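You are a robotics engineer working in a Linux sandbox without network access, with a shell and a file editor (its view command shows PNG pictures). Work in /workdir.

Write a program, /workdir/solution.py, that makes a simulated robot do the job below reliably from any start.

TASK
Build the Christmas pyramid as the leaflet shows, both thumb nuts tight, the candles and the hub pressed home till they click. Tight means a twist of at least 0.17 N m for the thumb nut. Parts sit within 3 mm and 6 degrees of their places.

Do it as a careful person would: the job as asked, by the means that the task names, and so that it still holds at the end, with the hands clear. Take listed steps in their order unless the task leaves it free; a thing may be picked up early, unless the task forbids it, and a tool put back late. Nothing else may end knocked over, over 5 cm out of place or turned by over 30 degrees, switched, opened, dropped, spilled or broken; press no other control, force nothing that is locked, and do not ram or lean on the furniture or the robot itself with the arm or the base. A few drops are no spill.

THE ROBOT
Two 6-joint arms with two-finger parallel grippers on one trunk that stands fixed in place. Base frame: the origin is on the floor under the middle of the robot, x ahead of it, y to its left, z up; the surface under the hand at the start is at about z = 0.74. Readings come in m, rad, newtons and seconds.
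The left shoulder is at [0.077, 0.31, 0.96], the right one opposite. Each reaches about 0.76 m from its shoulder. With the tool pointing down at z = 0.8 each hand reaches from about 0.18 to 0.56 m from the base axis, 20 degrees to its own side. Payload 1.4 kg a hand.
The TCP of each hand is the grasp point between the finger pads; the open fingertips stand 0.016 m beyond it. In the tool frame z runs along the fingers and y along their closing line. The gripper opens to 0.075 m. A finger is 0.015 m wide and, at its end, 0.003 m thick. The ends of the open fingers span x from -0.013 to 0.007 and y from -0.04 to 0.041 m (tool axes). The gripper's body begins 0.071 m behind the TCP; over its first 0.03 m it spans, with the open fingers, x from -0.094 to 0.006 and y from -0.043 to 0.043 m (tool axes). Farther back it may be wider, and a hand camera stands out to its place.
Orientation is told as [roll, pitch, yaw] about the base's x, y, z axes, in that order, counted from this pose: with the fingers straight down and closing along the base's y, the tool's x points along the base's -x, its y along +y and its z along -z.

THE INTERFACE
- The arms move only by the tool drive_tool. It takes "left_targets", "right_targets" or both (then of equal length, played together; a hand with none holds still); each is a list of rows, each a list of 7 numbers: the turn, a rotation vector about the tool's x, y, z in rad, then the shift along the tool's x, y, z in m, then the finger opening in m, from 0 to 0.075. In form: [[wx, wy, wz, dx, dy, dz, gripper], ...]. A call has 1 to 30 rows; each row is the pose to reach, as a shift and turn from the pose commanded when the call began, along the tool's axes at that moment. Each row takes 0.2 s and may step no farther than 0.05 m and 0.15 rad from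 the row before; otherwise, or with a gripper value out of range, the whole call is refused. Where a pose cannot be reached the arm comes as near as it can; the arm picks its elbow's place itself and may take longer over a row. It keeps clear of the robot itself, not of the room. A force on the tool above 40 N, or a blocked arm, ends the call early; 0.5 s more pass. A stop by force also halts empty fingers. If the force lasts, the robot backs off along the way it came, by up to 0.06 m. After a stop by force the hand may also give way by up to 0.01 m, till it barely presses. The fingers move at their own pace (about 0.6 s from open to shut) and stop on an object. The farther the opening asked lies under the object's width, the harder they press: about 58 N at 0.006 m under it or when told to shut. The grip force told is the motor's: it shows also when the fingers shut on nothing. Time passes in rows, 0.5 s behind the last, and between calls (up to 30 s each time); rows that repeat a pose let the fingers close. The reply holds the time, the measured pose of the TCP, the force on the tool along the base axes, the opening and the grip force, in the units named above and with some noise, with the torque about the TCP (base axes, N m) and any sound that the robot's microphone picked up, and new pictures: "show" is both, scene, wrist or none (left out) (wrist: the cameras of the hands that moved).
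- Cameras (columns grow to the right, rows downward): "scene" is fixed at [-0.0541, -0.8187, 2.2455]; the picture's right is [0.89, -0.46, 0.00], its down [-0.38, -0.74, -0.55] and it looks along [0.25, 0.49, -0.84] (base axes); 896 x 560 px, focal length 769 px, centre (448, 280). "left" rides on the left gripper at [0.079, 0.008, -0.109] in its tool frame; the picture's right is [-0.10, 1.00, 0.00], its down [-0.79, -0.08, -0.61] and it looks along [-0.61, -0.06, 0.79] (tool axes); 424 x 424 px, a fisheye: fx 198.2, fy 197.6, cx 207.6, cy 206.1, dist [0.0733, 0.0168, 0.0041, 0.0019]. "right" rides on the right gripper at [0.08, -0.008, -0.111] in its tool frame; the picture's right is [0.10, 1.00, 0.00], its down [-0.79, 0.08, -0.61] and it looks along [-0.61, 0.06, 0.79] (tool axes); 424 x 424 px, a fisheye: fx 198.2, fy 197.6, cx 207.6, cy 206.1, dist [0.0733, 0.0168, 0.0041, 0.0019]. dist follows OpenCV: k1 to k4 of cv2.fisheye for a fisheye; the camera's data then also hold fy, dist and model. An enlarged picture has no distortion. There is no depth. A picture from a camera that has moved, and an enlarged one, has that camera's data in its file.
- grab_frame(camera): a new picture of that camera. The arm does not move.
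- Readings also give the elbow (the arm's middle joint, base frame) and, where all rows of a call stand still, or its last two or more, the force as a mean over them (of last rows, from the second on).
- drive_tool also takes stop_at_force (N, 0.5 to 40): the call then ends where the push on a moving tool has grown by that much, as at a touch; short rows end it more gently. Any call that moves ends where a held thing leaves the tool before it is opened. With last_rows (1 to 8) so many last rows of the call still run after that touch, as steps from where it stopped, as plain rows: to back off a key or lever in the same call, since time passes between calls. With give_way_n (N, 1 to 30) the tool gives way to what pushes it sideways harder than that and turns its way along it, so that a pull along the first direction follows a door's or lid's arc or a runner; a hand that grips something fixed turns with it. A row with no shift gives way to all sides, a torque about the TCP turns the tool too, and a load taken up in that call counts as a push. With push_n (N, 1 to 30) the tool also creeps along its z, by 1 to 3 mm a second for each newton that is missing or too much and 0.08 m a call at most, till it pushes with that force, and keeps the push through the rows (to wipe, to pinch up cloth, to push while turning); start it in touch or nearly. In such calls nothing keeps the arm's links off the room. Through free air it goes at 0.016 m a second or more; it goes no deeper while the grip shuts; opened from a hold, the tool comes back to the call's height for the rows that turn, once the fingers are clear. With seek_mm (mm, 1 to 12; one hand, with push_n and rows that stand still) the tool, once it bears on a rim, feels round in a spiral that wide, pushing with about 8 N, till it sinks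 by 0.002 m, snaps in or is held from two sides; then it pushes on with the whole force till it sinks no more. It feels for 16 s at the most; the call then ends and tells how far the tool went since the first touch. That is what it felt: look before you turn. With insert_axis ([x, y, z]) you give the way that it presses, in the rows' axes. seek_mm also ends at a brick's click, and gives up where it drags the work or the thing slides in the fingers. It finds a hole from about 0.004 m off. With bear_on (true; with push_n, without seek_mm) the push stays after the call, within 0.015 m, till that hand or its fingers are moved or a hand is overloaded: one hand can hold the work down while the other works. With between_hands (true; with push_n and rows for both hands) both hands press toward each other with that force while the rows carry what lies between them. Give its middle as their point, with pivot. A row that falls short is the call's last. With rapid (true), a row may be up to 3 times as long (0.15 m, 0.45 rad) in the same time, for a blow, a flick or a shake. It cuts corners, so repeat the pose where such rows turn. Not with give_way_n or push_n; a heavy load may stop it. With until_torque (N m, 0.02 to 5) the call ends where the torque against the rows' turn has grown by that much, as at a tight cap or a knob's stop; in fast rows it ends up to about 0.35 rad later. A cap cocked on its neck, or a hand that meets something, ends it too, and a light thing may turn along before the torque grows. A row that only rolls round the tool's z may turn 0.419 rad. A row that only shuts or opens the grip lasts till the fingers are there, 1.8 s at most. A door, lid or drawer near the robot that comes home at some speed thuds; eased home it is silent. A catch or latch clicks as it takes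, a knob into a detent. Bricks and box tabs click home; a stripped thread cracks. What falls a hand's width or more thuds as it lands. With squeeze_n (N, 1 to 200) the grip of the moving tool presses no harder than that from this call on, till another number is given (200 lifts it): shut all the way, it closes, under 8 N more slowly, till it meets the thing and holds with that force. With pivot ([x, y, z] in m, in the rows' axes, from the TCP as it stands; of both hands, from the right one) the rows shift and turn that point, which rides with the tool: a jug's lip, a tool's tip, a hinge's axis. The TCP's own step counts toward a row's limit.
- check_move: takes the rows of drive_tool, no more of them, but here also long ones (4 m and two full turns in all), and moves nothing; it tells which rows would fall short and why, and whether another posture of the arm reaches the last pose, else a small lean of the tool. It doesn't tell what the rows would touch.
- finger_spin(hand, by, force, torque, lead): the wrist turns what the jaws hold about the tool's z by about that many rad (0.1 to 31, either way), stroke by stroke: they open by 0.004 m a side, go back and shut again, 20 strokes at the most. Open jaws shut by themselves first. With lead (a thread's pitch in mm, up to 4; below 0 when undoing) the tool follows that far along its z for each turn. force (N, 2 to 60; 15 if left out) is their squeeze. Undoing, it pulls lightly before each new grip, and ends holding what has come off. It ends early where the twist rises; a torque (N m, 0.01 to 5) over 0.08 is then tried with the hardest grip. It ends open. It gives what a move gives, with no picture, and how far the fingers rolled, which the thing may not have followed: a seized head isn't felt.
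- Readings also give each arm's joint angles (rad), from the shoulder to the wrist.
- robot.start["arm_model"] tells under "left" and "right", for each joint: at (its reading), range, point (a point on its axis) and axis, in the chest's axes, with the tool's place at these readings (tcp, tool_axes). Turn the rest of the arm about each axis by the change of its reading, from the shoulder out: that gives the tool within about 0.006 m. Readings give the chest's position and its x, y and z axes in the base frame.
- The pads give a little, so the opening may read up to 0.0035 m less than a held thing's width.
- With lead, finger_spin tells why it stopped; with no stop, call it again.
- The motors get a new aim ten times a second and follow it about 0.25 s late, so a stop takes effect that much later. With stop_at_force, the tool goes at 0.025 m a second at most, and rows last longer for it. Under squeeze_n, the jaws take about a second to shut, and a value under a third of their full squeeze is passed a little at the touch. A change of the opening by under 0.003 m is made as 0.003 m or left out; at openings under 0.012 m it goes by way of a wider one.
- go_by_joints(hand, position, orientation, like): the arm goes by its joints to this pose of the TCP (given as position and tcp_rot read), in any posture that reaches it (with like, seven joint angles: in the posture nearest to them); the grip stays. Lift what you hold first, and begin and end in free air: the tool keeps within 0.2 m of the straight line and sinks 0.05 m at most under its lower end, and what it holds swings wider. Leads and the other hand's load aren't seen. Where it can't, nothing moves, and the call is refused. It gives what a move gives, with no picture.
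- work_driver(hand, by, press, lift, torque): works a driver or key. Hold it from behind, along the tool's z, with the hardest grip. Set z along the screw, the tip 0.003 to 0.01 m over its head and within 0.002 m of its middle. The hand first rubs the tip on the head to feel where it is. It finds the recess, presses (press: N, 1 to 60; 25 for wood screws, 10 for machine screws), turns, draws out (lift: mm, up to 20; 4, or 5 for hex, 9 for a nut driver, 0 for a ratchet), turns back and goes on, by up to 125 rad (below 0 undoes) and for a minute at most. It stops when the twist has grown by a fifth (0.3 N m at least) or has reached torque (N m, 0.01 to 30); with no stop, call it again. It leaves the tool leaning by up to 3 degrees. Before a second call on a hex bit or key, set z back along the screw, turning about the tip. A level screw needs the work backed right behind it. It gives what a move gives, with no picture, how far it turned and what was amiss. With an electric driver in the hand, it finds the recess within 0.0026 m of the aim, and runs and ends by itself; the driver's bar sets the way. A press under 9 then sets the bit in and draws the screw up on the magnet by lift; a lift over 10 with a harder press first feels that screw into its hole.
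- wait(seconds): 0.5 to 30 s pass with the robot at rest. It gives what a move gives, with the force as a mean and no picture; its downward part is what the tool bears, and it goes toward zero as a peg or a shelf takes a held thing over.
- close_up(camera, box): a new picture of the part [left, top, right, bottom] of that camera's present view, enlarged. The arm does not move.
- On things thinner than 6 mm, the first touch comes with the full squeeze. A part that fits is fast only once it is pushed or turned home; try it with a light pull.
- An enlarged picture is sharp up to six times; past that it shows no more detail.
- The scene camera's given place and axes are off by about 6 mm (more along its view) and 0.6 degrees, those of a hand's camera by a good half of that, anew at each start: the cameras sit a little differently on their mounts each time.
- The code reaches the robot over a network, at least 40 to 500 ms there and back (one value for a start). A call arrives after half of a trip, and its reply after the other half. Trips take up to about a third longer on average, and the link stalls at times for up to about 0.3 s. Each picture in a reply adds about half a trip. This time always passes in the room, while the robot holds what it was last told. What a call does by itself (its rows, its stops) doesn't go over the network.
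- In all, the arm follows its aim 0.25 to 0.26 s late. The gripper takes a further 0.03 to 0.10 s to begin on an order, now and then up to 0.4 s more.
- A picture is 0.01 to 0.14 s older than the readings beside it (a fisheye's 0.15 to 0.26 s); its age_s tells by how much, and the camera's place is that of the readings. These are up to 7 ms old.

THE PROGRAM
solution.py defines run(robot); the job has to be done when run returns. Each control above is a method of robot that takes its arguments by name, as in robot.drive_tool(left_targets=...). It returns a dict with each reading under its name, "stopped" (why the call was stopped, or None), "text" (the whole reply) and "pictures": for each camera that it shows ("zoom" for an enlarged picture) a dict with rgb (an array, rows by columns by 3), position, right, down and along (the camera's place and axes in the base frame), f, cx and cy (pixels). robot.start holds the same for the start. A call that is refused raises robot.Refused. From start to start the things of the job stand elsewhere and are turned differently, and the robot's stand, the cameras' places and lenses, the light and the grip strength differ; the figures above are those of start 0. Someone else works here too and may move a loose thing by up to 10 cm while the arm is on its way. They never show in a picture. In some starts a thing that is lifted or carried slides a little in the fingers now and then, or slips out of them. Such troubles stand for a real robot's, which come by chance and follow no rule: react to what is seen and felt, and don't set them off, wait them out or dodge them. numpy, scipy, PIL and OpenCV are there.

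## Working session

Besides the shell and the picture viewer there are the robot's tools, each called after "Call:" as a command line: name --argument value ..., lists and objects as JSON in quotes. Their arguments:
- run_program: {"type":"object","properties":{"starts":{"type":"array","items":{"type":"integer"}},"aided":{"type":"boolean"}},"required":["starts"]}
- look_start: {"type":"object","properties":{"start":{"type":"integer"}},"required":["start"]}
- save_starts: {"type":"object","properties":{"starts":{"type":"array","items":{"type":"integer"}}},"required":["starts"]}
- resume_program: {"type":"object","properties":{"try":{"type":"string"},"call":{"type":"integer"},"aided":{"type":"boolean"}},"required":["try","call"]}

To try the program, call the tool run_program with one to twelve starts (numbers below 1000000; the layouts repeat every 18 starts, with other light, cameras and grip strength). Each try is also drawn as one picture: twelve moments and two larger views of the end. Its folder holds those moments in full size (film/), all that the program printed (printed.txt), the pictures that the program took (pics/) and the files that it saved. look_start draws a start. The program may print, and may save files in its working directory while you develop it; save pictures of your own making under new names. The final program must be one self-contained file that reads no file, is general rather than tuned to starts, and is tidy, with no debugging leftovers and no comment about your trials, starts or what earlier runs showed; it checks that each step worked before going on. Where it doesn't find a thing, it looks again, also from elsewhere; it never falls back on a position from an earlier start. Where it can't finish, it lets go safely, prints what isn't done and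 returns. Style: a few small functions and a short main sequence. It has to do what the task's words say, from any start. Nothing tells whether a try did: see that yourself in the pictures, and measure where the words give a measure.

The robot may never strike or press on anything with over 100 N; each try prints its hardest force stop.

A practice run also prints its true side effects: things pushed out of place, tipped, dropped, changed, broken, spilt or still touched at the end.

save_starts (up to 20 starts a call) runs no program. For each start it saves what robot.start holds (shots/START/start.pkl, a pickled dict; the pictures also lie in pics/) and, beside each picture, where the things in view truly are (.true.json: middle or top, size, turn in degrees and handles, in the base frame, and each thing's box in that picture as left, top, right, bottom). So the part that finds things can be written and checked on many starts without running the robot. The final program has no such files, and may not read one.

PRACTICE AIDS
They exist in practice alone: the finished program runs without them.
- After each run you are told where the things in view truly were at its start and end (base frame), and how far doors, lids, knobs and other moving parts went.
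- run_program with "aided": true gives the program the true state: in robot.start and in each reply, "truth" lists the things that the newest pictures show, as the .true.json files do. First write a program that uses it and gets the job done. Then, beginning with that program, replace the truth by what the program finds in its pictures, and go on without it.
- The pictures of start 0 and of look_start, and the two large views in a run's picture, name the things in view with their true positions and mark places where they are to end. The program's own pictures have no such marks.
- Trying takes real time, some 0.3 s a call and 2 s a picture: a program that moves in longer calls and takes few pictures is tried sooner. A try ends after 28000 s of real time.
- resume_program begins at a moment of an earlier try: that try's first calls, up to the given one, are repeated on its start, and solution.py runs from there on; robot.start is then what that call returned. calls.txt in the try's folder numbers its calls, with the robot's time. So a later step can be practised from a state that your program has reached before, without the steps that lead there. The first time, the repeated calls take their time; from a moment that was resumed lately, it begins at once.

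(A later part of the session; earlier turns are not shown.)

```bash
cd /workdir/runs; cat > /workdir/dev/tr.sh <<'E'
# usage: tr.sh rundir [context lines] [which trouble numbers...]
f=$1/dev.log; n=${2:-10}; shift; shift
for k in "$@"; do l=$(grep -n TROUBLE $f | sed -n ${k}p | cut -d: -f1); echo "== $f trouble $k"; head -$l $f | grep -v "  miss" | tail -$n | cut -c1-${W:-230}; done
E
bash ../dev/tr.sh 033_start52 14 2 3 4; bash ../dev/tr.sh 033_start38 12 1
```

```text
== 033_start52/dev.log trouble 2
764 TW 1 41.1 0.25 0.14 [ -1.24  16.46 -10.61   3.06  -1.18  31.16]
766   drive r 3  at [385.1   4.7 877.8] aim-at [ 5.1  -5.08 -3.66] F [-0.7, 1.3, 0.4] w 23.4 52.6 
766 TW 1 41.2 0.26 0.15 [ -8.73  17.11 -10.74   1.91  19.5   28.18]
766   drive r 2  at [384.1   4.4 877. ] aim-at [ 6.62 -5.21 -3.14] F [-6.9, -5.8, -0.4] w 23.4 52.5 
766 TW 1 41.3 0.29 0.18 [ -9.36  19.03 -15.     0.6   26.28  36.74]
767   drive r 2  at [383.8   4.7 877.1] aim-at [ 7.02 -5.46 -3.51] F [-5.9, -5.7, 0.3] w 23.4 53.0 
767 TW 1 41.5 0.23 0.12 [-10.66  17.05 -10.35  -4.34  26.68  33.34]
768   drive r 2  at [384.2   4.6 876.8] aim-at [ 6.74 -5.34 -3.49] F [-8.2, -7.7, 0.8] w 23.4 53.4 
768 TW 1 41.6 0.20 0.09 [-10.24  13.46  -4.76  -8.26  26.63  27.74]
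769   drive r 2  at [382.9   5.8 875.6] aim-at [11.27 -3.15 -2.64] F [-8.6, -7.4, 0.2] w 23.6 53.4 
769 TW 1 41.7 0.64 0.53 [-15.86  19.26 -19.14 -18.19  26.5   54.07]
769 TIGHT 0.6 0.11 41.73000000000013
772   drive r 2  at [381.5   6.8 874.4] aim-at [ 1.3  -1.12  2.23] F [-0.4, -0.1, 0.1] w 32.6 0.0 stopped in row 1 (left hand): the held thing left the tool; the commanded pose is now the measured one stopped in row 1 (left hand):
772 TROUBLE the right hand was stopped: stopped in row 1 (left hand): the held thing left the tool; the commanded pose is now the measured one
== 033_start52/dev.log trouble 3
1154 TW 1 41.0 0.14 0.04 [ 11.76 -17.04  17.1    2.44  14.69 -21.86]
1155   drive l 2  at [415.1 108.5 877.5] aim-at [-3.79  0.29  2.74] F [6.8, -2.7, 0.2] w 23.4 52.9 
1155 TW 1 41.1 0.20 0.10 [  9.57 -17.22  17.37   2.88  10.75 -22.52]
1156   drive l 2  at [415.1 108.5 877.7] aim-at [-4.09  0.24  2.52] F [6.6, -2.7, 0.7] w 23.4 53.3 
1156 TW 1 41.2 0.21 0.11 [  9.44 -13.62  12.03   9.75   9.82 -25.19]
1157   drive l 2  at [413.8 108.8 877. ] aim-at [-6.43  1.08  2.82] F [4.4, -1.2, -1.0] w 23.4 53.7 
1157 TW 1 41.3 0.19 0.09 [  8.44 -19.09  17.61  14.18   4.49 -26.05]
1158   drive l 2  at [414.6 107.9 877.2] aim-at [-4.85 -1.06  2.6 ] F [9.9, -4.7, -0.3] w 23.4 52.8 
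1158 TW 1 41.5 0.35 0.24 [  7.58 -15.02  11.09  11.13  -1.58 -29.44]
1160   drive l 2  at [416.3 109.5 876.8] aim-at [-7.76  3.47  2.41] F [9.1, -5.9, 0.0] w 23.6 52.6 
1160 TW 1 41.6 0.83 0.72 [ -0.34 -21.6   19.61  27.07  -3.05 -64.08]
1160 TIGHT 0.67 0.11 41.60000000000013
1162   drive l 2  at [415.5 109.7 875. ] aim-at [0.83 0.   2.84] F [-0.7, 0.5, 1.0] w 32.6 0.0 stopped in row 1 (right hand): the held thing left the tool; the commanded pose is now the measured one stopped in row 1 (right hand): 
1162 TROUBLE the left hand was stopped: stopped in row 1 (right hand): the held thing left the tool; the commanded pose is now the measured one
== 033_start52/dev.log trouble 4
1194 put hub [-0.48 -0.52 -0.71 -0.74  0.67  0.    0.48  0.52 -0.71]
1194 travel right 0 [4. 4.]
1198   drive r 18  at [388.2  64.1 957.8] aim-at [-2.79 -1.47  5.85] F [2.8, 1.2, -1.5] w 13.3 33.5 
1198 see v121 base 0.83/39 s5.2 d6.2/1.1 | turn 0.73/113 s5.2 d0.9/1.1 | colu 0.82/45 s8.9 d1.7/1.5 | colu 0.82/22 s3.2 d0.7/0.3 | bar 0.76/87 s4.4 d1.1/0.3 | nut 0.81/132 s1.5 d0.3/0.3 | nut 0.67/53 s1.8 d0.4/0.1 | cand 0.88/90 s
1200   drive r 5  at [393.6  67.1 947.6] aim-at [5.45 3.14 1.25] F [-2.7, -1.2, 0.4] w 13.3 34.1 
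1200 see v122 base 0.88/23 s0.8 d0.4/0.1 | turn 0.79/110 s2.1 d0.2/0.1 | colu 0.87/43 s3.7 d0.5/0.2 | colu 0.74/13 s1.0 d0.2/0.1 | MOVED1 | bar 0.84/81 s2.5 d3.4/1.3 | nut 0.80/128 s4.6 d2.7/1.4 | nut 0.78/26 s2.1 d1.1/0.4 | cand 
1200 hover [-2.36 -1.04  2.77]
1203   drive r 9  at [394.9  67.7 936. ] aim-at [ 0.73 -1.8  -7.82] F [-0.3, 1.1, 3.6] w 13.3 33.6 
1203 PECK hub 0 [-0.58 -0.27 -8.77]
1204   drive r 3  at [396.1  68.5 933.9] aim-at [ -0.32  -3.36 -11.86] F [-0.2, 0.5, 3.4] w 13.3 33.5 
1204 see v123 base 0.90/35 s1.3 d0.3/0.2 | turn 0.76/131 s1.4 d0.3/0.1 | colu 0.88/41 s2.9 d0.5/0.3 | colu 0.79/34 s1.8 d0.3/0.4 | bar 0.79/82 s3.8 d0.9/1.3 | nut 0.82/121 s2.4 d0.3/0.3 | nut 0.79/23 s0.3 d0.1/0.0 | cand 0.83/48 s
1204 lowered (1.3 0.5 1.1 mm | 0.3 -0.5 -0.0 deg)
1208   drive r 12  at [394.9  71.4 933. ] aim-at [ -73.23  -85.49 -118.07] F [0.9, -1.0, 2.6] w 13.3 33.7 stopped in row 11 (right hand): the arm was blocked; the commanded pose is now the measured one heard: snap stops so far: 1 
1208 TROUBLE the right hand was stopped: stopped in row 11 (right hand): the arm was blocked; the commanded pose is now the measured one
== 033_start38/dev.log trouble 1
1060   drive r 20  at [357.5  24.3 921.6] aim-at [-1.17  1.7   6.29] F [3.5, 1.8, -2.5] w 13.3 33.6 
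1060 see v110 turn 0.83/85 s5.1 d3.1/1.4 | colu 0.89/59 s7.2 d2.5/1.3 | bar 0.84/70 s3.8 d0.6/0.2 | nut 0.81/60 s2.1 d0.4/0.2 | nut 0.79/88 s6.5 d1.9/0.7 | hub 0.71/110 s1.2 d0.3/0.1
1062   drive r 4  at [361.1  22.5 909.8] aim-at [ 0.98 -1.87 -3.15] F [-0.4, 0.0, 2.4] w 13.3 33.7 
1062 see v111 turn 0.81/112 s2.9 d0.7/0.4 | colu 0.89/57 s4.0 d0.7/0.3 | bar 0.73/93 s5.7 d0.7/0.3 | nut 0.81/61 s2.4 d0.4/0.1 | nut 0.81/80 s5.7 d1.4/0.3 | hub 0.71/103 s0.5 d0.2/0.1
1062 hover [-1.46 -1.47  0.57]
1065   drive r 9  at [362.2  22.7 898.9] aim-at [ 0.16 -2.3  -4.85] F [-0.5, 0.0, 2.9] w 13.3 33.8 
1065 PECK hub 0 [ -0.37  -0.84 -10.01]
1066   drive r 3  at [362.2  25.5 898.1] aim-at [ -1.34  -4.07 -10.27] F [-1.0, -1.5, 6.3] w 13.3 33.5 
1066 see v112 turn 0.84/138 s6.3 d1.2/1.1 | colu 0.89/51 s8.0 d1.7/1.0 | colu 0.80/23 s4.3 d1.0/0.9 | bar 0.71/76 s2.9 d0.3/0.2 | nut 0.81/65 s1.4 d0.2/0.0 | nut 0.79/70 s3.9 d0.6/0.1 | MOVED1 | hub 0.70/107 s0.4 d1.2/2.1
1066 lowered (0.8 -0.2 1.6 mm | 0.2 0.8 0.4 deg)
1070   drive r 16  at [363.   24.  896.3] aim-at [ -96.56 -100.39 -148.69] F [-2.1, -1.6, 2.6] w 13.3 33.2 stopped in row 14 (right hand): the arm was blocked; the commanded pose is now the measured one right hand out of reach, ap
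1070 TROUBLE the right hand was stopped: stopped in row 14 (right hand): the arm was blocked; the commanded pose is now the measured one
```

```bash
cd /workdir/dev; wc -l p*.py devtools.py; cat p06_arm.py
```

```text
   109 p01_maths.py
   117 p02_shapes.py
    88 p03_parts.py
   117 p04_filter.py
   194 p05_vision.py
   286 p06_arm.py
   137 p07_world.py
   292 p08_finder.py
   150 p09_plan.py
   235 p10_work.py
    57 p11_regrasp.py
    85 p12_nuts.py
   133 p13_main.py
    43 pshapes.py
    84 devtools.py
  2127 total


# ---------------------------------------------------------------- the arms

DOWN = np.diag([-1.0, 1, -1])
JOINT_PLACES = np.array([[0.06, 0, 0], [0.08, 0, 0], [0.08, 0, 0.264], [0.325, 0, 0.324], [0.325, 0, 0.25],
                         [0.325, 0, 0.2147]])
JOINT_ZERO = np.array([0, 0, pi / 2, pi / 2, pi / 2, 0])
JOINT_LOW = np.array([-1.5, -1.0, 0.45, -1.536, 0.035, -2.059])
JOINT_HIGH = np.array([1.5, 2.06, 3.05, 1.536, 3.107, 2.059])
STIFFNESS = np.array([80.0, 80, 80, 10, 10, 10])
BALL = unit([corner for corner in product((-1, 0, 1), repeat=3) if any(corner)])


def tool_pose(position, roll=0, pitch=0, yaw=0):
    return frame(Rotation.from_euler('xyz', (roll, pitch, yaw)).as_matrix() @ DOWN, position)


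class Linkage(Body):
    """An arm's joints. Its estimates: each joint's offset, sag under weight and play, and the shoulder's shift."""

    def __init__(self, belief, side, chest):
        guess = np.r_[np.zeros(6), 0, 2, 1.5, 10, 10, 0, 2, 0, 0, 0, 1.5, 1.2, 0, 0, 0] * 1e-3
        doubt = np.r_[15, 15, 15, 35, 35, 35, 0, 1, 1, 6, 8, 0, 1, 0.6, 0.6, 1, 1.5, 1.5, 2, 2, 2] * 1e-3
        super().__init__(belief, guess, doubt)
        self.side, self.shoulder = side, chest + 0.3 * side * Y
        self.axes = np.array([-side * Z, Y, Y, Y, side * X, side * Z])
        self.cached = None, None

    def stepped(self, local, change):
        return local + change

    def chain(self, joints):
        """The tool's pose, and a point on each joint's axis with its direction."""
        pose, places, axes = shift(self.shoulder), [], []
        for place, axis, angle in zip(JOINT_PLACES, self.axes, joints - JOINT_ZERO):
            places.append(apply(pose, place))
            axes.append(pose[:3, :3] @ axis)
            pose = pose @ turn(axis * angle, place)
        return pose @ frame(DOWN, (0.281, 0, 0.0837)), np.array(places), np.array(axes)

    def solve(self, poses):
        """The joints for poses of the tool; where one is too far, the elbow comes out straight."""
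        x, y, z = ((poses @ (-0.044, 0, -0.1663, 1))[..., :3] - self.shoulder - JOINT_PLACES[0]).T
        heading, (ahead, left, top) = np.arctan2(y, x), (poses[..., :3, :3] @ DOWN).T.swapaxes(0, 1)
        ahead, left = cos(heading) * ahead + sin(heading) * left, cos(heading) * left - sin(heading) * ahead
        pitch, roll, spin = np.arctan2(ahead[2], top[2]), -np.arcsin(left[2].clip(-1, 1)), np.arctan2(*left[:2])
        out, up = np.hypot(x, y) - 0.02 + 0.074 * sin(pitch), z + 0.074 * cos(pitch)
        upper, fore = 0.264, np.hypot(0.245, 0.06)
        bend = np.arccos(np.clip((out ** 2 + up ** 2 - upper ** 2 - fore ** 2) / (2 * upper * fore), -1, 1))
        lean = np.arctan2(out, up) - np.arctan2(fore * sin(bend), upper + fore * cos(bend))
        elbow = bend + np.arctan2(0.06, 0.245)
        return np.array([-self.side * heading, lean, elbow, pitch + pi - lean - elbow,
                         pi / 2 + self.side * roll, self.side * spin]).T

    def bends(self, joints, play):
        """How much each estimate turns each joint."""
        tool, places, axes = self.chain(joints)
        middles = [*((places[1:3] + places[2:4]) / 2), places[3], places[4], apply(tool, (-0.044, 0, -0.1))]
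        weights = -9.81 * np.outer([1.0, 0.9, 0.4, 0.45, 0.8], Z)
        load = [np.cross(middles[max(j - 1, 0):] - places[j], weights[max(j - 1, 0):]).sum(0) @ axes[j]
                for j in range(6)]
        return np.hstack([np.eye(6), np.diag(load), -np.diag(play)])

    def read(self, joints, reading, play):
        self.joints, self.reading, self.play = joints, reading, play
        self.bending, self.cached = self.bends(joints, play), (None, None)
        self.remainder = inv(self.chain(joints)[0]) @ reading

    def bent(self):
        if self.cached[0] is not self.local:
            self.cached = self.local, self.chain(self.joints + self.bending @ self.local[:18])
        return self.cached[1]

    @property
    def pose(self):
        return shift(self.local[18:]) @ self.bent()[0] @ self.remainder

    def twist(self):
        _, places, axes = self.bent()
        twist = np.zeros((6, len(self.belief.cov)))
        twist[:, self.slot] = np.c_[np.c_[axes, np.cross(places, axes)].T @ self.bending, np.eye(6)[:, 3:]]
        return twist

    def reading_for(self, true, play=np.zeros(6)):
        return true - self.bends(true, play) @ self.local[:18]


def slack_after(state, steps, gap):
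    """Which side of its gap each joint lies on after each step."""
    states = []
    for step in steps:
        state = np.clip(state + step / gap, -1, 1)
        states.append(state)
    return np.array(states)


class Arm:
    def __init__(self, robot, belief, name):
        self.robot, self.name, self.side = robot, name, 1 if name == 'left' else -1
        self.linkage = Linkage(belief, self.side, np.array(robot.start['chest position']))
        self.hand = Body(belief, np.eye(4), spread(0.2, 0.8), self.linkage)
        self.linkage.read(*self.posture(robot.start), np.zeros(6))
        self.clicked = False
        self.note(robot.start)
        self.aim, self.sure, self.opening = self.linkage.reading, False, min(self.width, 0.075)
        self.held = self.grasp = self.twin = None
        self.lag, self.droop = np.array([4.4, 12, 9, 9, 10, 7]) * 1e-3, np.array([0, -2, 0, 0, 0, 0]) * 1e-3
        picture = robot.start['pictures'][name]
        axes = Rotation.from_matrix(np.c_[picture['right'], picture['down'], picture['along']]).as_matrix()
        self.camera = Body(belief, inv(self.aim) @ frame(axes, picture['position']), spread(0.4, 3), self.hand)
        self.lens, self.white = View(picture), 0
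        self.fingers = [Part(belief, 'finger', finger_shape(side).done()) for side in (-1, 1)]
        self.palm, self.casing = palm_shape(self.side).done(), lens_shape(self.side).done()
        self.place_fingers()

    @property
    def pose(self):
        return self.hand.pose

    @property
    def joints(self):
        return self.solve(self.pose)

    @property
    def motors(self):
        return self.linkage.solve(self.linkage.reading)

    def solve(self, pose):
        return self.linkage.solve(shift(-self.linkage.local[18:]) @ pose @ inv(self.hand.local))

    def pose_at(self, joints):
        return shift(self.linkage.local[18:]) @ self.linkage.chain(joints)[0] @ self.hand.local

    def awkwardness(self, poses):
        """A cost for poses of the tool, which grows near the joints' limits and as the elbow gets straight."""
        motors = self.solve(poses) - self.linkage.bending @ self.linkage.local[:18]
        leeway = np.minimum(motors - JOINT_LOW, JOINT_HIGH - motors).min(-1)
        cost = (3 * np.maximum(0.23 - leeway, 0) + 1.2 * np.maximum(1.45 - motors[..., 2], 0)
                + 0.1 * np.abs(motors[..., 5]) + 0.2 * np.abs(motors[..., 4] - pi / 2))
        return np.where(leeway > 0.03, cost, np.inf)

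    def posture(self, reply):
        joints = np.delete(reply[self.name + '_joint angles'], 2)
        told = tool_pose(reply[self.name + '_position'], *reply[self.name + '_tcp_rot'])
        return joints, frame(blend(told, self.linkage.chain(joints)[0], 0.5)[:3, :3], told[:3, 3])

    def note(self, reply):
        self.width = reply[self.name + '_gripper_width']
        self.torque = reply[self.name + '_wrist_torque'][2]
        self.clicked |= 'snap' in reply['text'] or 'click' in reply['text']

    def place_fingers(self):
        for side, finger in zip((-1, 1), self.fingers):
            finger.put(shift(side * self.width / 2 * Y), spread(0.05, (0.1, 0.3, 0.1)), self.hand)

    def moved(self, reply, path=()):
        """Takes in the readings after a move along a path of joint angles."""
        joints, reading = self.posture(reply)
        steps = np.diff([self.motors, *path, self.linkage.solve(reading)], axis=0)
        self.linkage.read(joints, reading, slack_after(self.linkage.play, steps, 0.003)[-1])
        kept = np.exp(-norm(steps.sum(0)) / 0.5)
        self.hand.local = blend(np.eye(4), self.hand.local, kept)
        self.hand.fade(kept)
        self.hand.loosen(np.hypot(np.sqrt(1 - kept ** 2) * spread(0.2, 0.8), spread(0.06, 0.15)))
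        self.note(reply)
        self.place_fingers()

    def drive(self, aims, path=(), **options):
        """Tells the arm some joint angles, one for each row."""
        poses, aims = [self.aim], np.clip([self.linkage.solve(self.aim), *aims], JOINT_LOW, JOINT_HIGH)
        for last, joints in zip(aims, aims[1:]):
            count = int(1.05 * stride(poses[-1], self.linkage.chain(joints)[0], 0.05, 0.15)) + 1
            poses += [self.linkage.chain(between)[0] for between in np.linspace(last, joints, count + 1)[1:]]
        for start in range(1, len(poses), 30):
            rows = [[*map(float, twist_of(inv(self.aim) @ pose)), float(self.opening)] for pose in poses[start:][:30]]
            reply = self.robot.drive_tool(**{self.name + '_targets': rows}, **options)
            self.aim = poses[start:][:30][-1]
            self.note(reply)
            dev_call(self, poses, options, reply)  #DEV
            if reply['stopped'] or 'out of reach' in reply['text']:
                self.interrupted(reply)
                self.twin.interrupted(reply)
                raise Trouble(f'the {self.name} hand was stopped: {reply["stopped"] or "out of reach"}')
        self.moved(reply, path)
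        return reply

    def interrupted(self, reply):
        self.moved(reply)
        self.hand.loosen(spread(0.3, 1))
        self.aim, self.sure = self.linkage.reading, False

    def pin_aim(self):
        """Rows count from the pose last told, so after a stop that pose is told anew."""
        angles = Rotation.from_matrix(self.aim[:3, :3] @ DOWN).as_euler('xyz')
        reply = self.robot.go_by_joints(hand=self.name, position=self.aim[:3, 3].tolist(), orientation=angles.tolist())
        dev_call(self, [self.aim], dict(pin=1), reply)  #DEV
        self.moved(reply)
        self.sure = not reply['stopped']

    @property
    def lead(self):
        return self.linkage.solve(self.aim) - self.motors

    def follow(self, path, rest=0, free=True, **options):
        """Drives along true joint angles, leading each motor by the lag of its friction, which it learns."""
        steps = np.diff([self.joints, *path], axis=0)
        plays = slack_after(self.linkage.play, steps, 0.003)
        motors = np.array([self.linkage.reading_for(*state) for state in zip(path, plays)])
        sides = slack_after(np.clip((self.lead - self.droop) / self.lag, -1, 1), steps, 0.0015)
        aims = motors + self.droop + sides * self.lag
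        reply = self.drive([*aims, *aims[-1:].repeat(rest, 0)], motors[:-2], **options)
        miss = self.lead - self.droop - sides[-1] * self.lag
        dev_log('     miss', (miss * 1000).round(0), sides[-1].round(1), (self.pose - self.pose_at(path[-1]))[:3, 3] * 1000)  #DEV
        if free and self.sure:
            telling = (np.abs(slack_after(np.zeros(6), steps, 0.012)[-1]) == 1) * np.clip(miss, -0.008, 0.008)
            self.lag = np.maximum(self.lag + 0.1 * telling * sides[-1], 0.002)
            self.droop = self.droop + 0.1 * telling
        return reply

    def bear(self, force, at):
        """Pushes straight down with a point of the tool, by leading each joint as far as its softness asks."""
        _, places, axes = self.linkage.chain(self.joints)
        lead = np.cross(axes, at - places) @ (-force * Z) / STIFFNESS
        start, end = self.linkage.solve(self.aim), self.motors + self.droop + lead + np.clip(lead, -self.lag, self.lag)
        self.drive([*np.linspace(start, end, int(np.abs(end - start).max() / 0.035) + 3)[1:], end])

    def slide(self, *poses, pace=10 * MM, **options):
        """Moves the tool along straight lines."""
        path = []
        for a, b in zip([self.pose, *poses], poses):
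            count = int(stride(a, b, pace, 0.07)) + 2
            path += [self.solve(blend(a, b, share)) for share in np.linspace(0, 1, count + 1)[1:]]
        return self.follow(path, **options)

    def sweep(self, corners, **options):
        """Moves by the joints through some postures, starting and ending gently."""
        corners = np.array([self.joints, *corners])
        fine = np.vstack([np.linspace(a, b, 12, endpoint=False) for a, b in zip(corners, corners[1:])] + [corners[-1]])
        poses = [self.pose_at(joints) for joints in fine]
        rows = np.cumsum([0] + [stride(a, b, 0.03, 0.1) + 1e-6 for a, b in zip(poses, poses[1:])])
        speeds = np.r_[0.4, np.ones(int(rows[-1])), 0.6, 0.25]
        marks = np.cumsum(speeds) / speeds.sum() * rows[-1]
        return self.follow(np.transpose([np.interp(marks, rows, joint) for joint in fine.T]), **options)

    def grip(self, opening, **options):
        self.opening = np.clip(opening, 0, 0.075)
        return self.drive([self.motors + self.droop], **options)

    def steady_torque(self):
        self.note(self.robot.wait(seconds=0.5))
        return self.torque

    def solids(self):
        return [(self.palm, self.pose)] + [finger.solid for finger in self.fingers]

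    def balls(self, joints):
        """Middles of balls that hold the links from the elbow to the wrist."""
        _, places, axes = self.linkage.chain(joints)
        return np.vstack([np.linspace(places[2], places[3], 7),
                          np.linspace(places[4], places[4] + 0.06 * self.side * axes[4], 3)])

    def skin(self, opening):
        """Points over the hand in the tool's axes."""
        fingers = [finger.shape.cloud + side * opening / 2 * Y for side, finger in zip((-1, 1), self.fingers)]
        return np.vstack([*fingers, self.palm.cloud, self.casing.cloud])

    def box_round(self, points):
        """The square of the camera's picture that holds some points."""
        pixels = self.lens.project(apply(inv(self.camera.pose), points))
        side = int(np.clip(np.ptp(pixels, axis=0).max() + 16, 72, 280))
        corner = np.clip((pixels.min(0) + pixels.max(0) - side) / 2, 2, self.lens.size - side - 2).astype(int)
        return [*corner.tolist(), *(corner + side).tolist()]

    def picture(self, box=None):
        if box is None:
            return self.robot.grab_frame(camera=self.name)['pictures'][self.name]
        return self.robot.close_up(camera=self.name, box=box)['pictures']['zoom']

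    def shoot(self, points=None):
        """A new view of the camera, enlarged round some points if they are given."""
        return View(self.picture(None if points is None else self.box_round(points)), self.camera, self.white)

    def obstacle(self, pose):
        balls = self.balls(self.solve(pose))[:, None] + 0.055 * BALL
        return np.vstack([apply(pose, self.skin(self.width)), balls.reshape(-1, 3)])
```

```bash
cd /workdir/dev; cat p10_work.py
```

```text
# ---------------------------------------------------------------- picking and putting

class Step:
    """A step of the leaflet: the seats of one kind of part on its host, and how deep their holes are (mm)."""

    def __init__(self, world, kind, host, seats, depth, clicks=False, spindle=None):
        self.parts, self.kind, self.host, self.seats = world.all(kind), kind, host, seats
        self.depth, self.clicks, self.spindle = depth * MM, clicks, spindle
        self.rise = self.depth + (0.044 if spindle else 0.016)

    @property
    def done(self):
        return all(part.fitted and not part.slack for part in self.parts)

    def goals(self):
        """Every pose on the host that the next part may take."""
        taken = [part.local[:3, 3] for part in self.parts if part.fitted]
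        return np.array([seat @ symmetry for seat in self.seats for symmetry in SYMMETRIES[self.kind]
                         if all(norm(seat[:3, 3] - place) > 9 * MM for place in taken)])

    def mouths(self, goal):
        """Where the part's origin is when it meets each of its holes or pins, as points on some body."""
        mouth = self.host, goal[:3, 3] + self.depth * Z
        return [(self.spindle, 0.139 * Z)] * bool(self.spindle) + [mouth] * bool(self.depth)


def sees(world, arm, part):
    """Takes an enlarged picture of a part and of the work near it; tells what was found in it."""
    near = norm((part.middle - world.base.middle)[:2]) < 0.12
    parts = [other for other in world.parts if near and other.fitted and other is not part] + [part]
    points = np.vstack([other.cloud[::7] for other in parts])
    return world.see(arm.shoot(points[norm(points - part.middle, axis=1) < part.shape.radius + 0.06]), parts)


def look(world, arm, part):
    found = sees(world, arm, part)
    if part not in found and not (part.fitted and found):
        raise Trouble(f'the {part.kind} is not seen where it should be')


def inspect(world, part):
    """Looks at a nut or a vane closely from two sides, since from afar it looks much the same either way up."""
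    arm, views = world.nearer_arm(part), []
    park(world, arm.twin)
    heading, room = bearing(part.middle - arm.linkage.shoulder), Room(world, arm)
    for eye, side in zip(world.eyes, (-1, 1)):
        poses = [backed(tool_pose(part.middle, 0, pitch, heading) @ turn(Z * side * spin), distance) for pitch, spin, distance
                 in product(radians(range(-60, 16, 15)), (1.0, 1.4), (0.06, 0.08))]
        k = easiest(room, poses, 0.075, 0.015, 0)[1]
        if k is not None:
            travel(world, arm, poses[k], 0.075, rest=2)
            views += station(arm, eye, [arm.box_round(np.vstack(part.cloud[::20, None] + 0.012 * BALL))])
    if part.kind == 'vane':
        guesses = [part.pose, part.pose @ turn(pi * X, 0.01 * Z)]
    else:
        guesses = [turn(swing(part.pose[:3, 2], way), part.middle) @ part.pose for way in BALL]
    if views:
        accept(world, views, part, *best_match(world, views, part, guesses))
    for view in views: dev_views(world, view, [part], [part])  #DEV
    if not part.known:
        raise Trouble(f'the {part.kind} is not where it was')


def settle_in_pads(part, grasp):
    """Where a part comes to lie in the tool's frame when the pads close on it."""
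    pinch = apply(part.local @ grasp.pose, (0.016 - grasp.depth) * Z)
    if part.kind in ('vane', 'bar'):
        straighten = swing((part.local @ grasp.pose)[:3, 1], Y)
    else:
        straighten = swing(part.local[:3, 2], part.local[:3, 2] * (1, 0, 1))
    part.local = shift(-pinch[1] * Y) @ turn(straighten, pinch) @ part.local
    part.loosen(spread((1, 1, 1.5), (0.5, 0.3, 0.5)), part.parent.pose @ shift(pinch))


def reach_round(world, arm, part, grasp):
    """Brings the open fingers round a part, by sight."""
    travel(world, arm, backed(part.pose @ grasp.pose, grasp.clear), grasp.wide)
    arm.grasp = grasp
    for distance in (0.014, 0):
        look(world, arm, part)
        arm.slide(backed(part.pose @ grasp.pose, distance), pace=7 * MM)
    dev_log('grasp error', dev_fmt(inv(part.pose @ grasp.pose) @ arm.pose))  #DEV


def pinches(arm, force=40):
    """Shuts the fingers and tells whether they hold something of the right width."""
    arm.grip(0, squeeze_n=force)
    return abs(arm.width - arm.grasp.width + MM) < 3.5 * MM


def close_on(world, arm, part, grasp):
    reach_round(world, arm, part, grasp)
    if not pinches(arm):
        raise Trouble(f'the {part.kind} is not in the fingers')


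def take(arm, part):
    part.attach(arm.hand)
    settle_in_pads(part, arm.grasp)
    arm.held, arm.clicked, part.fitted = part, False, False


def lift(arm, step):
    """Raises the held part till it is clear of the hole or the pin that it may be on."""
    offsets = (step.host.pose @ step.seats - arm.held.pose)[:, :3, 3]
    heights = offsets[norm(offsets[:, :2], axis=1) < 0.012, 2] + step.rise
    arm.slide(raised(arm.pose, max([0.03, *heights])), pace=7 * MM)


def pick(world, arm, part, grasp, step):
    park(world, arm.twin)
    close_on(world, arm, part, grasp)
    take(arm, part)
    lift(arm, step)
    look(world, arm, part)
    dev_log('in hand', dev_fmt(part.local @ grasp.pose))  #DEV


def let_go(arm, parent=None):
    """Opens the fingers and backs the hand away."""
    if arm.held:
        arm.held.attach(parent)
    arm.held = None
    arm.grip(max(arm.grasp.ajar, arm.opening))
    arm.slide(backed(arm.pose, arm.grasp.clear), pace=8 * MM)
    arm.grasp = None


def as_held(arm):
    grasp = arm.grasp
    return Grasp(grasp.kind, inv(arm.held.local), grasp.width, grasp.depth, grasp.cost)


def find_mouth(world, arm, attitude, body, point):
    """Lowers the held part lightly on a hole, aiming anew by sight, till it goes in."""
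    part = arm.held

    def over(height):
        return frame(attitude()[:3, :3], apply(body.pose, point) + stray + height * MM * Z) @ inv(part.local)

    def sunk():
        return (apply(body.pose, point)[2] - part.pose[2, 3]) / MM

    for attempt in range(12):
        stray = np.r_[RANDOM.standard_normal(2), 0] * min(0.25 * max(attempt - 1, 0), 1.2) * MM
        arm.slide(over(5), pace=5 * MM, free=False)
        look(world, arm, part)
        dev_log('hover', (part.pose[:3, 3] - apply(body.pose, point)) * 1000)  #DEV
        arm.slide(over(2.5), over(-8), pace=2.6 * MM, free=False)
        dev_log('PECK', part.kind, attempt, (part.pose[:3, 3] - apply(body.pose, point)) * 1000)  #DEV
        if 1 < sunk() < 5:
            arm.bear(3, part.pose[:3, 3])
            look(world, arm, part)
            dev_log('  nudged', (part.pose[:3, 3] - apply(body.pose, point)) * 1000)  #DEV
        if sunk() > 4:
            return
    raise Trouble(f'the {part.kind} does not go in')


def lower_home(world, arm, step, goal):
    """Lowers the held part, which is in its hole, on to its seat, and presses it till it clicks if it should."""
    part = arm.held
    for height in (0.012, -0.002):
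        if (part.pose - step.host.pose @ goal)[2, 3] > max(height + 3 * MM, MM):
            arm.slide(raised(step.host.pose @ goal @ inv(part.local), height), pace=6 * MM, free=False)
            look(world, arm, part)
            dev_log('lowered', dev_fmt(inv(step.host.pose @ goal) @ part.pose))  #DEV
    for force in (20, 27, 34):
        if step.clicks and not arm.clicked:
            arm.bear(force, part.pose[:3, 3])
            arm.bear(0, part.pose[:3, 3])
            look(world, arm, part)
            dev_log('pressed', force, arm.clicked, dev_fmt(inv(step.host.pose @ goal) @ part.pose))  #DEV
    if step.clicks and not arm.clicked:
        raise Trouble(f'the {part.kind} does not click')


def check_seat(world, arm, step, part, goal):
    """Looks whether a part that has been let go sits in its place; a click is proof enough."""
    part.loosen(spread(1, (0.5, 0.5, 1)))
    part.fitted = True
    seen = part in sees(world, arm, part)
    off = part.local[:3, 3] - goal[:3, 3]
    dev_log('LEFT', part.kind, dev_fmt(inv(goal) @ part.local), seen, arm.clicked)  #DEV
    if not step.clicks and not (seen and norm(off) < 5 * MM and angle_between(part.local[:3, 2], goal[:3, 2]) < 0.17):
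        part.fitted = False
        part.attach(None)
        raise Trouble(f'the {part.kind} does not sit in its place')
    part.tie(step.host.pose @ goal, spread((1.2, 1.2, 2 if part.kind in ('vane', 'bar') else 90), 0.5), step.host)


def put(world, arm, step, goal):
    part = arm.held
    dev_log('put', part.kind, (step.host.pose @ goal @ inv(part.local))[:3, :3].T.ravel())  #DEV
    travel(world, arm, raised(step.host.pose @ goal @ inv(part.local), step.rise))
    look(world, arm, part)
    for body, point in step.mouths(goal):
        find_mouth(world, arm, lambda: step.host.pose @ goal, body, point)
    lower_home(world, arm, step, goal)
    let_go(arm, step.host)
    check_seat(world, arm, step, part, goal)


def clear_spot(world):
    """A free place on the table where each hand can get straight over the rod on its side."""
    base = world.base
    spots = np.array(list(product(np.arange(0.33, 0.56, 0.004), np.arange(-0.12, 0.12, 0.004))))
    spots = spots[world.inside(spots) > 0.09]
    others = [part for part in world.known() if part is not base]
    ways = np.linspace(spots, base.middle[:2], 6)[:-2]
    room = cKDTree(np.vstack([part.cloud[:, :2] for part in others])).query(ways)[0].min(0)
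    elbow_room = cKDTree([part.middle[:2] for part in others]).query(spots)[0]
    reach = norm(np.abs(spots) - (0.06, -0.238), axis=1)
    cost = (np.maximum(reach, 0.4) + 0.1 * norm(spots - (0.36, -0.02), axis=1)
            + 0.3 * np.maximum(0.18 - elbow_room, 0) + 9 * np.maximum(0.088 - room, 0))
    return shift((*spots[cost.argmin()], TABLE))


def bring_base(world):
    """Slides the base by a candle cup to where both hands can work on it."""
    base, spot = world.base, clear_spot(world)
    for _ in range(3):
        if stride(base.pose, spot, 0.012, 0.12) > 1:
            arm, grasp = plan_pick(world, base, Step(world, 'base', world.table, [spot], 0))
            park(world, arm.twin)
            close_on(world, arm, base, grasp)
            way = np.array([blend(base.pose, spot, share) for share in (0, 0.25, 0.5, 0.75, 1)])
            arm.slide(*raised(way @ inv(base.pose) @ arm.pose, MM), pace=8 * MM, free=False)
            base.put(spot, spread((0.05, 0.05, 8), (6, 6, 0.1)))
            let_go(arm)
            look(world, arm, base)
            dev_log('BASE', dev_fmt(inv(spot) @ base.pose), base.pose[:3, 3] * 1000)  #DEV
    base.fitted = True
```

```bash
cd /workdir/dev; cat p11_regrasp.py p12_nuts.py p13_main.py; cat tr.sh
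```

```text
# ---------------------------------------------------------------- handing over, turning the rotor

def hand_over(world, giver, step):
    """Passes the held part to the other hand, in a grasp that suits its seat better."""
    part, taker = giver.held, giver.twin
    for _, grasp in islice(relays(giver, as_held(giver), rated_grasps(world, taker, part, step)), 12):
        pose = meeting_pose(world, giver, grasp)
        if pose is not None:
            break
    else:
        raise Trouble(f'the {part.kind} cannot be handed over')
    dev_log('HAND OVER', dev_fmt(grasp.pose))  #DEV
    travel(world, giver, pose)
    look(world, giver, part)
    close_on(world, taker, part, grasp)
    take(taker, part)
    giver.held = None
    let_go(giver)
    look(world, taker, part)
    dev_log('in hand', dev_fmt(part.local @ grasp.pose))  #DEV
    park(world, giver)


def swing_rotor(world, arm, step, angle):
    """Turns the rotor with the fingers forked loosely round one of its vanes."""
    turntable, room = step.host.parent, Room(world, arm, [])
    turns = np.array([turn(Z * angle * share, step.host.middle) for share in np.linspace(0, 1, 7)])
    options = [(pick_cost(room, vane, grasp)[0] + grasp.cost + arm.awkwardness(turns @ vane.pose @ grasp.pose).max(),
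                vane, grasp) for vane in step.parts if vane.fitted for grasp in grasps('vane') if grasp.cost < 0.55]
    cost, vane, grasp = min(options, key=first)
    dev_log('SWING', degrees(angle), cost)  #DEV
    if cost == np.inf:
        return False
    park(world, arm.twin)
    reach_round(world, arm, vane, grasp)
    arm.grip(grasp.width + 3.5 * MM)
    arm.slide(*[turn(Z * angle * share, step.host.middle) @ arm.pose for share in np.linspace(0, 1, 7)[1:]], pace=6 * MM)
    turntable.local = turntable.local @ turn(Z * angle)
    turntable.loosen(spread((0, 0, 6), 0))
    let_go(arm)
    look(world, arm, vane)
    return True


def turn_rotor(world, arm, step):
    """Turns the rotor till a free socket faces an arm."""
    for _ in range(8):
        facing = arm.linkage.shoulder - step.host.middle
        angle = min([bearing(facing @ (step.host.pose @ goal)[:3, :3]) for goal in step.goals()], key=abs)
        dev_log('rotor', degrees(angle))  #DEV
        if abs(angle) < radians(33):
            return
        angle = np.sign(angle) * min(abs(angle) - radians(12), radians(60))
        if not any(swing_rotor(world, hand, step, angle * share) for share in (1, 0.5) for hand in (arm, arm.twin)):
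            return


# ---------------------------------------------------------------- the nuts

TWIST = 0.22
SPIN_STEP = 0.13
FREE_RUN = 36
NUT_FREE = 0.039


def spin_poses(arm, nut):
    """Tool poses straight over a nut, in the order of the longest stroke that the arm can make there."""
    yaws = bearing(nut.middle - arm.linkage.shoulder) + np.arange(2.2, -2.2, -SPIN_STEP)
    poses = np.array([tool_pose(apply(nut.pose, 0.0245 * Z), yaw=yaw) for yaw in yaws])
    gaps = np.flatnonzero(np.r_[True, arm.awkwardness(poses) == np.inf, True])
    longest = np.diff(gaps).argmax()
    return poses[gaps[longest]:gaps[longest + 1] - 1]


def steady_frame(world, arm, nut):
    """Forks the fingers round the end of the cross bar that is far from a nut, so that the pyramid cannot swing."""
    bar = world.all('bar')[0]
    end = turn(-Z * np.sign(nut.local[1, 3]) * pi / 2)
    room = Room(world, arm, spin_poses(arm.twin, nut)[::3])
    for depth in (0.04, 0.048, 0.055, 0.062):
        forks = [inv(bar.local) @ end @ tool_pose((depth, 0, 0.107), 0, *angles) @ shift(-0.005 * Z)
                 for lean in radians(range(45, 85, 5)) for angles in ((lean, 0), (-lean, pi))]
        k = easiest(room, bar.pose @ forks, 0.048, 0.055, 0)[1]
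        if k is not None:
            break
    else:
        raise Trouble('the pyramid cannot be steadied')
    dev_log('hold', depth, (bar.pose @ forks[k])[:3, :3].T.ravel())  #DEV
    park(world, arm.twin)
    reach_round(world, arm, bar, Grasp('bar', forks[k], 0.034, 0, 0))
    arm.grip(0.028)


def grip_nut(world, arm, nut, home):
    """Grips a nut with the wrist wound back; tells the joints for the stroke that is to follow."""
    nut.loosen(spread(0.1, (0.1, 0.1, 1)))
    world.base.unsettle(0.5)
    look(world, arm, nut)
    poses = spin_poses(arm, nut)
    arm.slide(poses[0], pace=6 * MM, free=False)
    if not pinches(arm, 60):
        raise Trouble('the nut is not in the fingers')
    poses[:, :3, 3] += np.linspace(0 * Z, np.clip(home - nut.middle, -3 * MM, 3 * MM) * (1, 1, 0), len(poses)) - MM * Z
    return arm.solve(poses[1:])


def tighten(world, arm, nut):
    """Turns a nut, in short steps towards the end, till the twist stays well beyond that of its free run."""
    readings, twist, home = [0.08], 0, nut.middle
    for _ in range(24):
        stroke = rest = grip_nut(world, arm, nut, home)
        while len(rest):
            steps, rest = np.split(rest, [1 if twist > 0.1 or nut.turned > FREE_RUN else 6])
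            arm.follow(steps, free=False)
            nut.turned += SPIN_STEP * len(steps)
            readings.append(arm.torque)
            friction = min(np.median(readings), 0.11)
            twist = arm.torque - friction
            dev_log('TW', len(steps), '%.1f %.2f %.2f' % (nut.turned, arm.torque, twist), arm.lead * 1000)  #DEV
            if twist > TWIST and arm.steady_torque() - friction > TWIST:
                dev_log('TIGHT', arm.torque, friction, nut.turned)  #DEV
                nut.slack = False
                return
        arm.grip(NUT_FREE)
        arm.follow(stroke[::-1])
    raise Trouble('the nut does not get tight')


def screw_on(world, nut):
    arm, grasp = world.nearer_arm(nut), grasps('nut')[0]
    steady_frame(world, arm.twin, nut)
    travel(world, arm, raised(spin_poses(arm, nut)[0], 0.025), NUT_FREE)
    arm.grasp = grasp
    look(world, arm, nut)
    arm.slide(raised(spin_poses(arm, nut)[0], 0.008), pace=6 * MM)
    tighten(world, arm, nut)
    let_go(arm)
    let_go(arm.twin)
    world.base.unsettle()
    look(world, arm, nut)


# ---------------------------------------------------------------- the job

def leaflet_steps(world):
    def at(*place):
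        return shift(np.array(place) * MM)

    base, turntable, hub = world.base, world.all('turntable')[0], world.all('hub')[0]
    return [Step(world, 'base', world.table, [at(0, 0, 0)], 0),
            Step(world, 'turntable', base, [at(0, 0, 18)], 10),
            Step(world, 'candle', base, [at(x, 0, 18.5) for x in (62, -62)], 10.2, clicks=True),
            Step(world, 'column', base, [at(0, y, 58.6) for y in (62, -62)], 108.4),
            Step(world, 'bar', base, [at(0, 0, 106.6) @ turn(Z * pi / 2)], 22.4, spindle=turntable),
            Step(world, 'nut', base, [at(0, y, 117.6) for y in (62, -62)], 6.4),
            Step(world, 'hub', turntable, [at(0, 0, 122)], 12, clicks=True),
            Step(world, 'vane', hub, [spin @ at(19, 0, 17.6) for spin in SPINS[::4]], 11)]


def add_part(world, step, part):
    """Takes a loose part to a free seat, from hand to hand if it lies the wrong way."""
    if part.kind == 'vane':
        turn_rotor(world, world.nearer_arm(part), step)
    if part.kind in ('nut', 'vane'):
        inspect(world, part)
    arm, grasp = plan_pick(world, part, step)
    pick(world, arm, part, grasp, step)
    for _ in range(4):
        cost, goal = put_cost(Room(world, arm), step, as_held(arm))
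        dev_log('put cost', cost)  #DEV
        if cost < np.inf:
            return put(world, arm, step, goal)
        hand_over(world, arm, step)
        arm = arm.twin
    raise Trouble(f'no grasp brings the {part.kind} to its place')


def advance(world, step, setbacks):
    """Does the next piece of a step. After a setback another part comes first."""
    slack = [part for part in step.parts if part.fitted and part.slack]
    loose = sorted([part for part in step.parts if part.known and not part.fitted], key=lambda part: (
        part.kind == 'vane' and part.pose[2, 2] > 0, norm(part.middle - world.base.middle)))
    if not world.base.known or not slack + loose:
        raise Trouble(f'a {step.kind if world.base.known else "base"} is not found')
    if step.kind == 'base':
        bring_base(world)
    elif slack:
        screw_on(world, slack[0])
    else:
        add_part(world, step, loose[setbacks % len(loose)])


def free_spots(world, arm):
    """Level places on the table or a board, in easy reach and far from other things."""
    spots = np.mgrid[0.25:0.6:0.02, -0.56:0.57:0.02, 0:1].reshape(3, -1).T
    spots[:, 2] = world.floor(spots)
    uneven = np.any([world.floor(spots + 0.045 * way) != spots[:, 2] for way in BALL], axis=0)
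    things = np.vstack([part.cloud[:, :2] for part in world.known() if part is not arm.held and part.kind != 'board'])
    room = np.minimum(cKDTree(things).query(spots[:, :2])[0], world.inside(spots) - 0.03).clip(None, 0.08)
    reach = norm((spots - arm.linkage.shoulder)[:, :2], axis=1)
    return spots[np.argsort(uneven + 0.2 * np.abs(reach - 0.36) - room)[:8]]


def set_down(world, arm):
    """Lays the held part on a free spot: upright if the arm can, else with its top towards the robot."""
    part, room, spots = arm.held, Room(world, arm), free_spots(world, arm)
    for attitude, limit in (inv(part.local), 1), (arm.pose, 0.1), (arm.pose, 1), (frame(DOWN), 1):
        cloud = apply(attitude @ part.local, part.shape.cloud)
        foot = shift(-np.r_[cloud[:, :2].mean(0), cloud[:, 2].min() - MM])
        poses = np.array([shift(spot) @ spin @ foot @ attitude for spot in spots for spin in SPINS])
        poses = poses[(poses @ part.local)[:, :2, 2] @ unit((spots[0] - arm.linkage.shoulder)[:2]) <= limit]
        k = easiest(room, poses, arm.grasp.ajar, arm.grasp.clear, 0.04)[1]
        if k is not None:
            dev_log('SET DOWN', part.kind, limit, (poses[k] @ part.local)[:3].T.ravel())  #DEV
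            travel(world, arm, raised(poses[k], 0.04))
            arm.slide(poses[k], pace=6 * MM, free=False)
            return let_go(arm)
    raise Trouble(f'there is no place to lay the {part.kind} down')


def clear_hands(world, step):
    """Frees both hands, lays down what they still hold and parks them."""
    for arm in world.arms:
        if arm.held and not pinches(arm):
            arm.held.forget()
            arm.held = None
        if arm.grasp and not arm.held:
            let_go(arm)
    for arm in world.arms:
        if arm.held:
            lift(arm, step)
            set_down(world, arm)
    for arm in sorted(world.arms, key=lambda arm: -arm.pose[2, 3]):
        park(world, arm)


def carry_out(world, step):
    """Works at a step till it is done; after each trouble it frees the hands and looks round anew."""
    setbacks, tidy = 0, True
    while not step.done:
        try:
            if not tidy:
                clear_hands(world, step)
                take_stock(world, step.kind)
                tidy = True
                dev_save(world, 'recovered')  #DEV
            advance(world, step, setbacks)
            dev_save(world, step.kind)  #DEV
        except (Trouble, world.robot.Refused) as trouble:
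            print(f'Setback: {trouble}.')
            dev_log('TROUBLE', trouble)  #DEV
            setbacks, tidy = setbacks + 1, False
            if setbacks > 4 + len(step.parts):
                return False
    return True


def run(robot):
    robot = Counter(robot)  #DEV
    world = World(robot)
    steps = leaflet_steps(world)
    for arm in world.arms:
        park(world, arm)
        find_fingers(world, arm)
    take_stock(world)
    dev_save(world, 'stock')  #DEV
    for step in steps:
        if not carry_out(world, step):
            break
    with suppress(Trouble, robot.Refused):
        clear_hands(world, step)
    undone = [step.kind for step in steps if not step.done]
    print('Not done: ' + ', '.join(undone) if undone else 'The pyramid is built.')
# usage: tr.sh rundir [context lines] [which trouble numbers...]
f=$1/dev.log; n=${2:-10}; shift; shift
for k in "$@"; do l=$(grep -n TROUBLE $f | sed -n ${k}p | cut -d: -f1); echo "== $f trouble $k"; head -$l $f | grep -v "  miss" | tail -$n | cut -c1-${W:-230}; done
```

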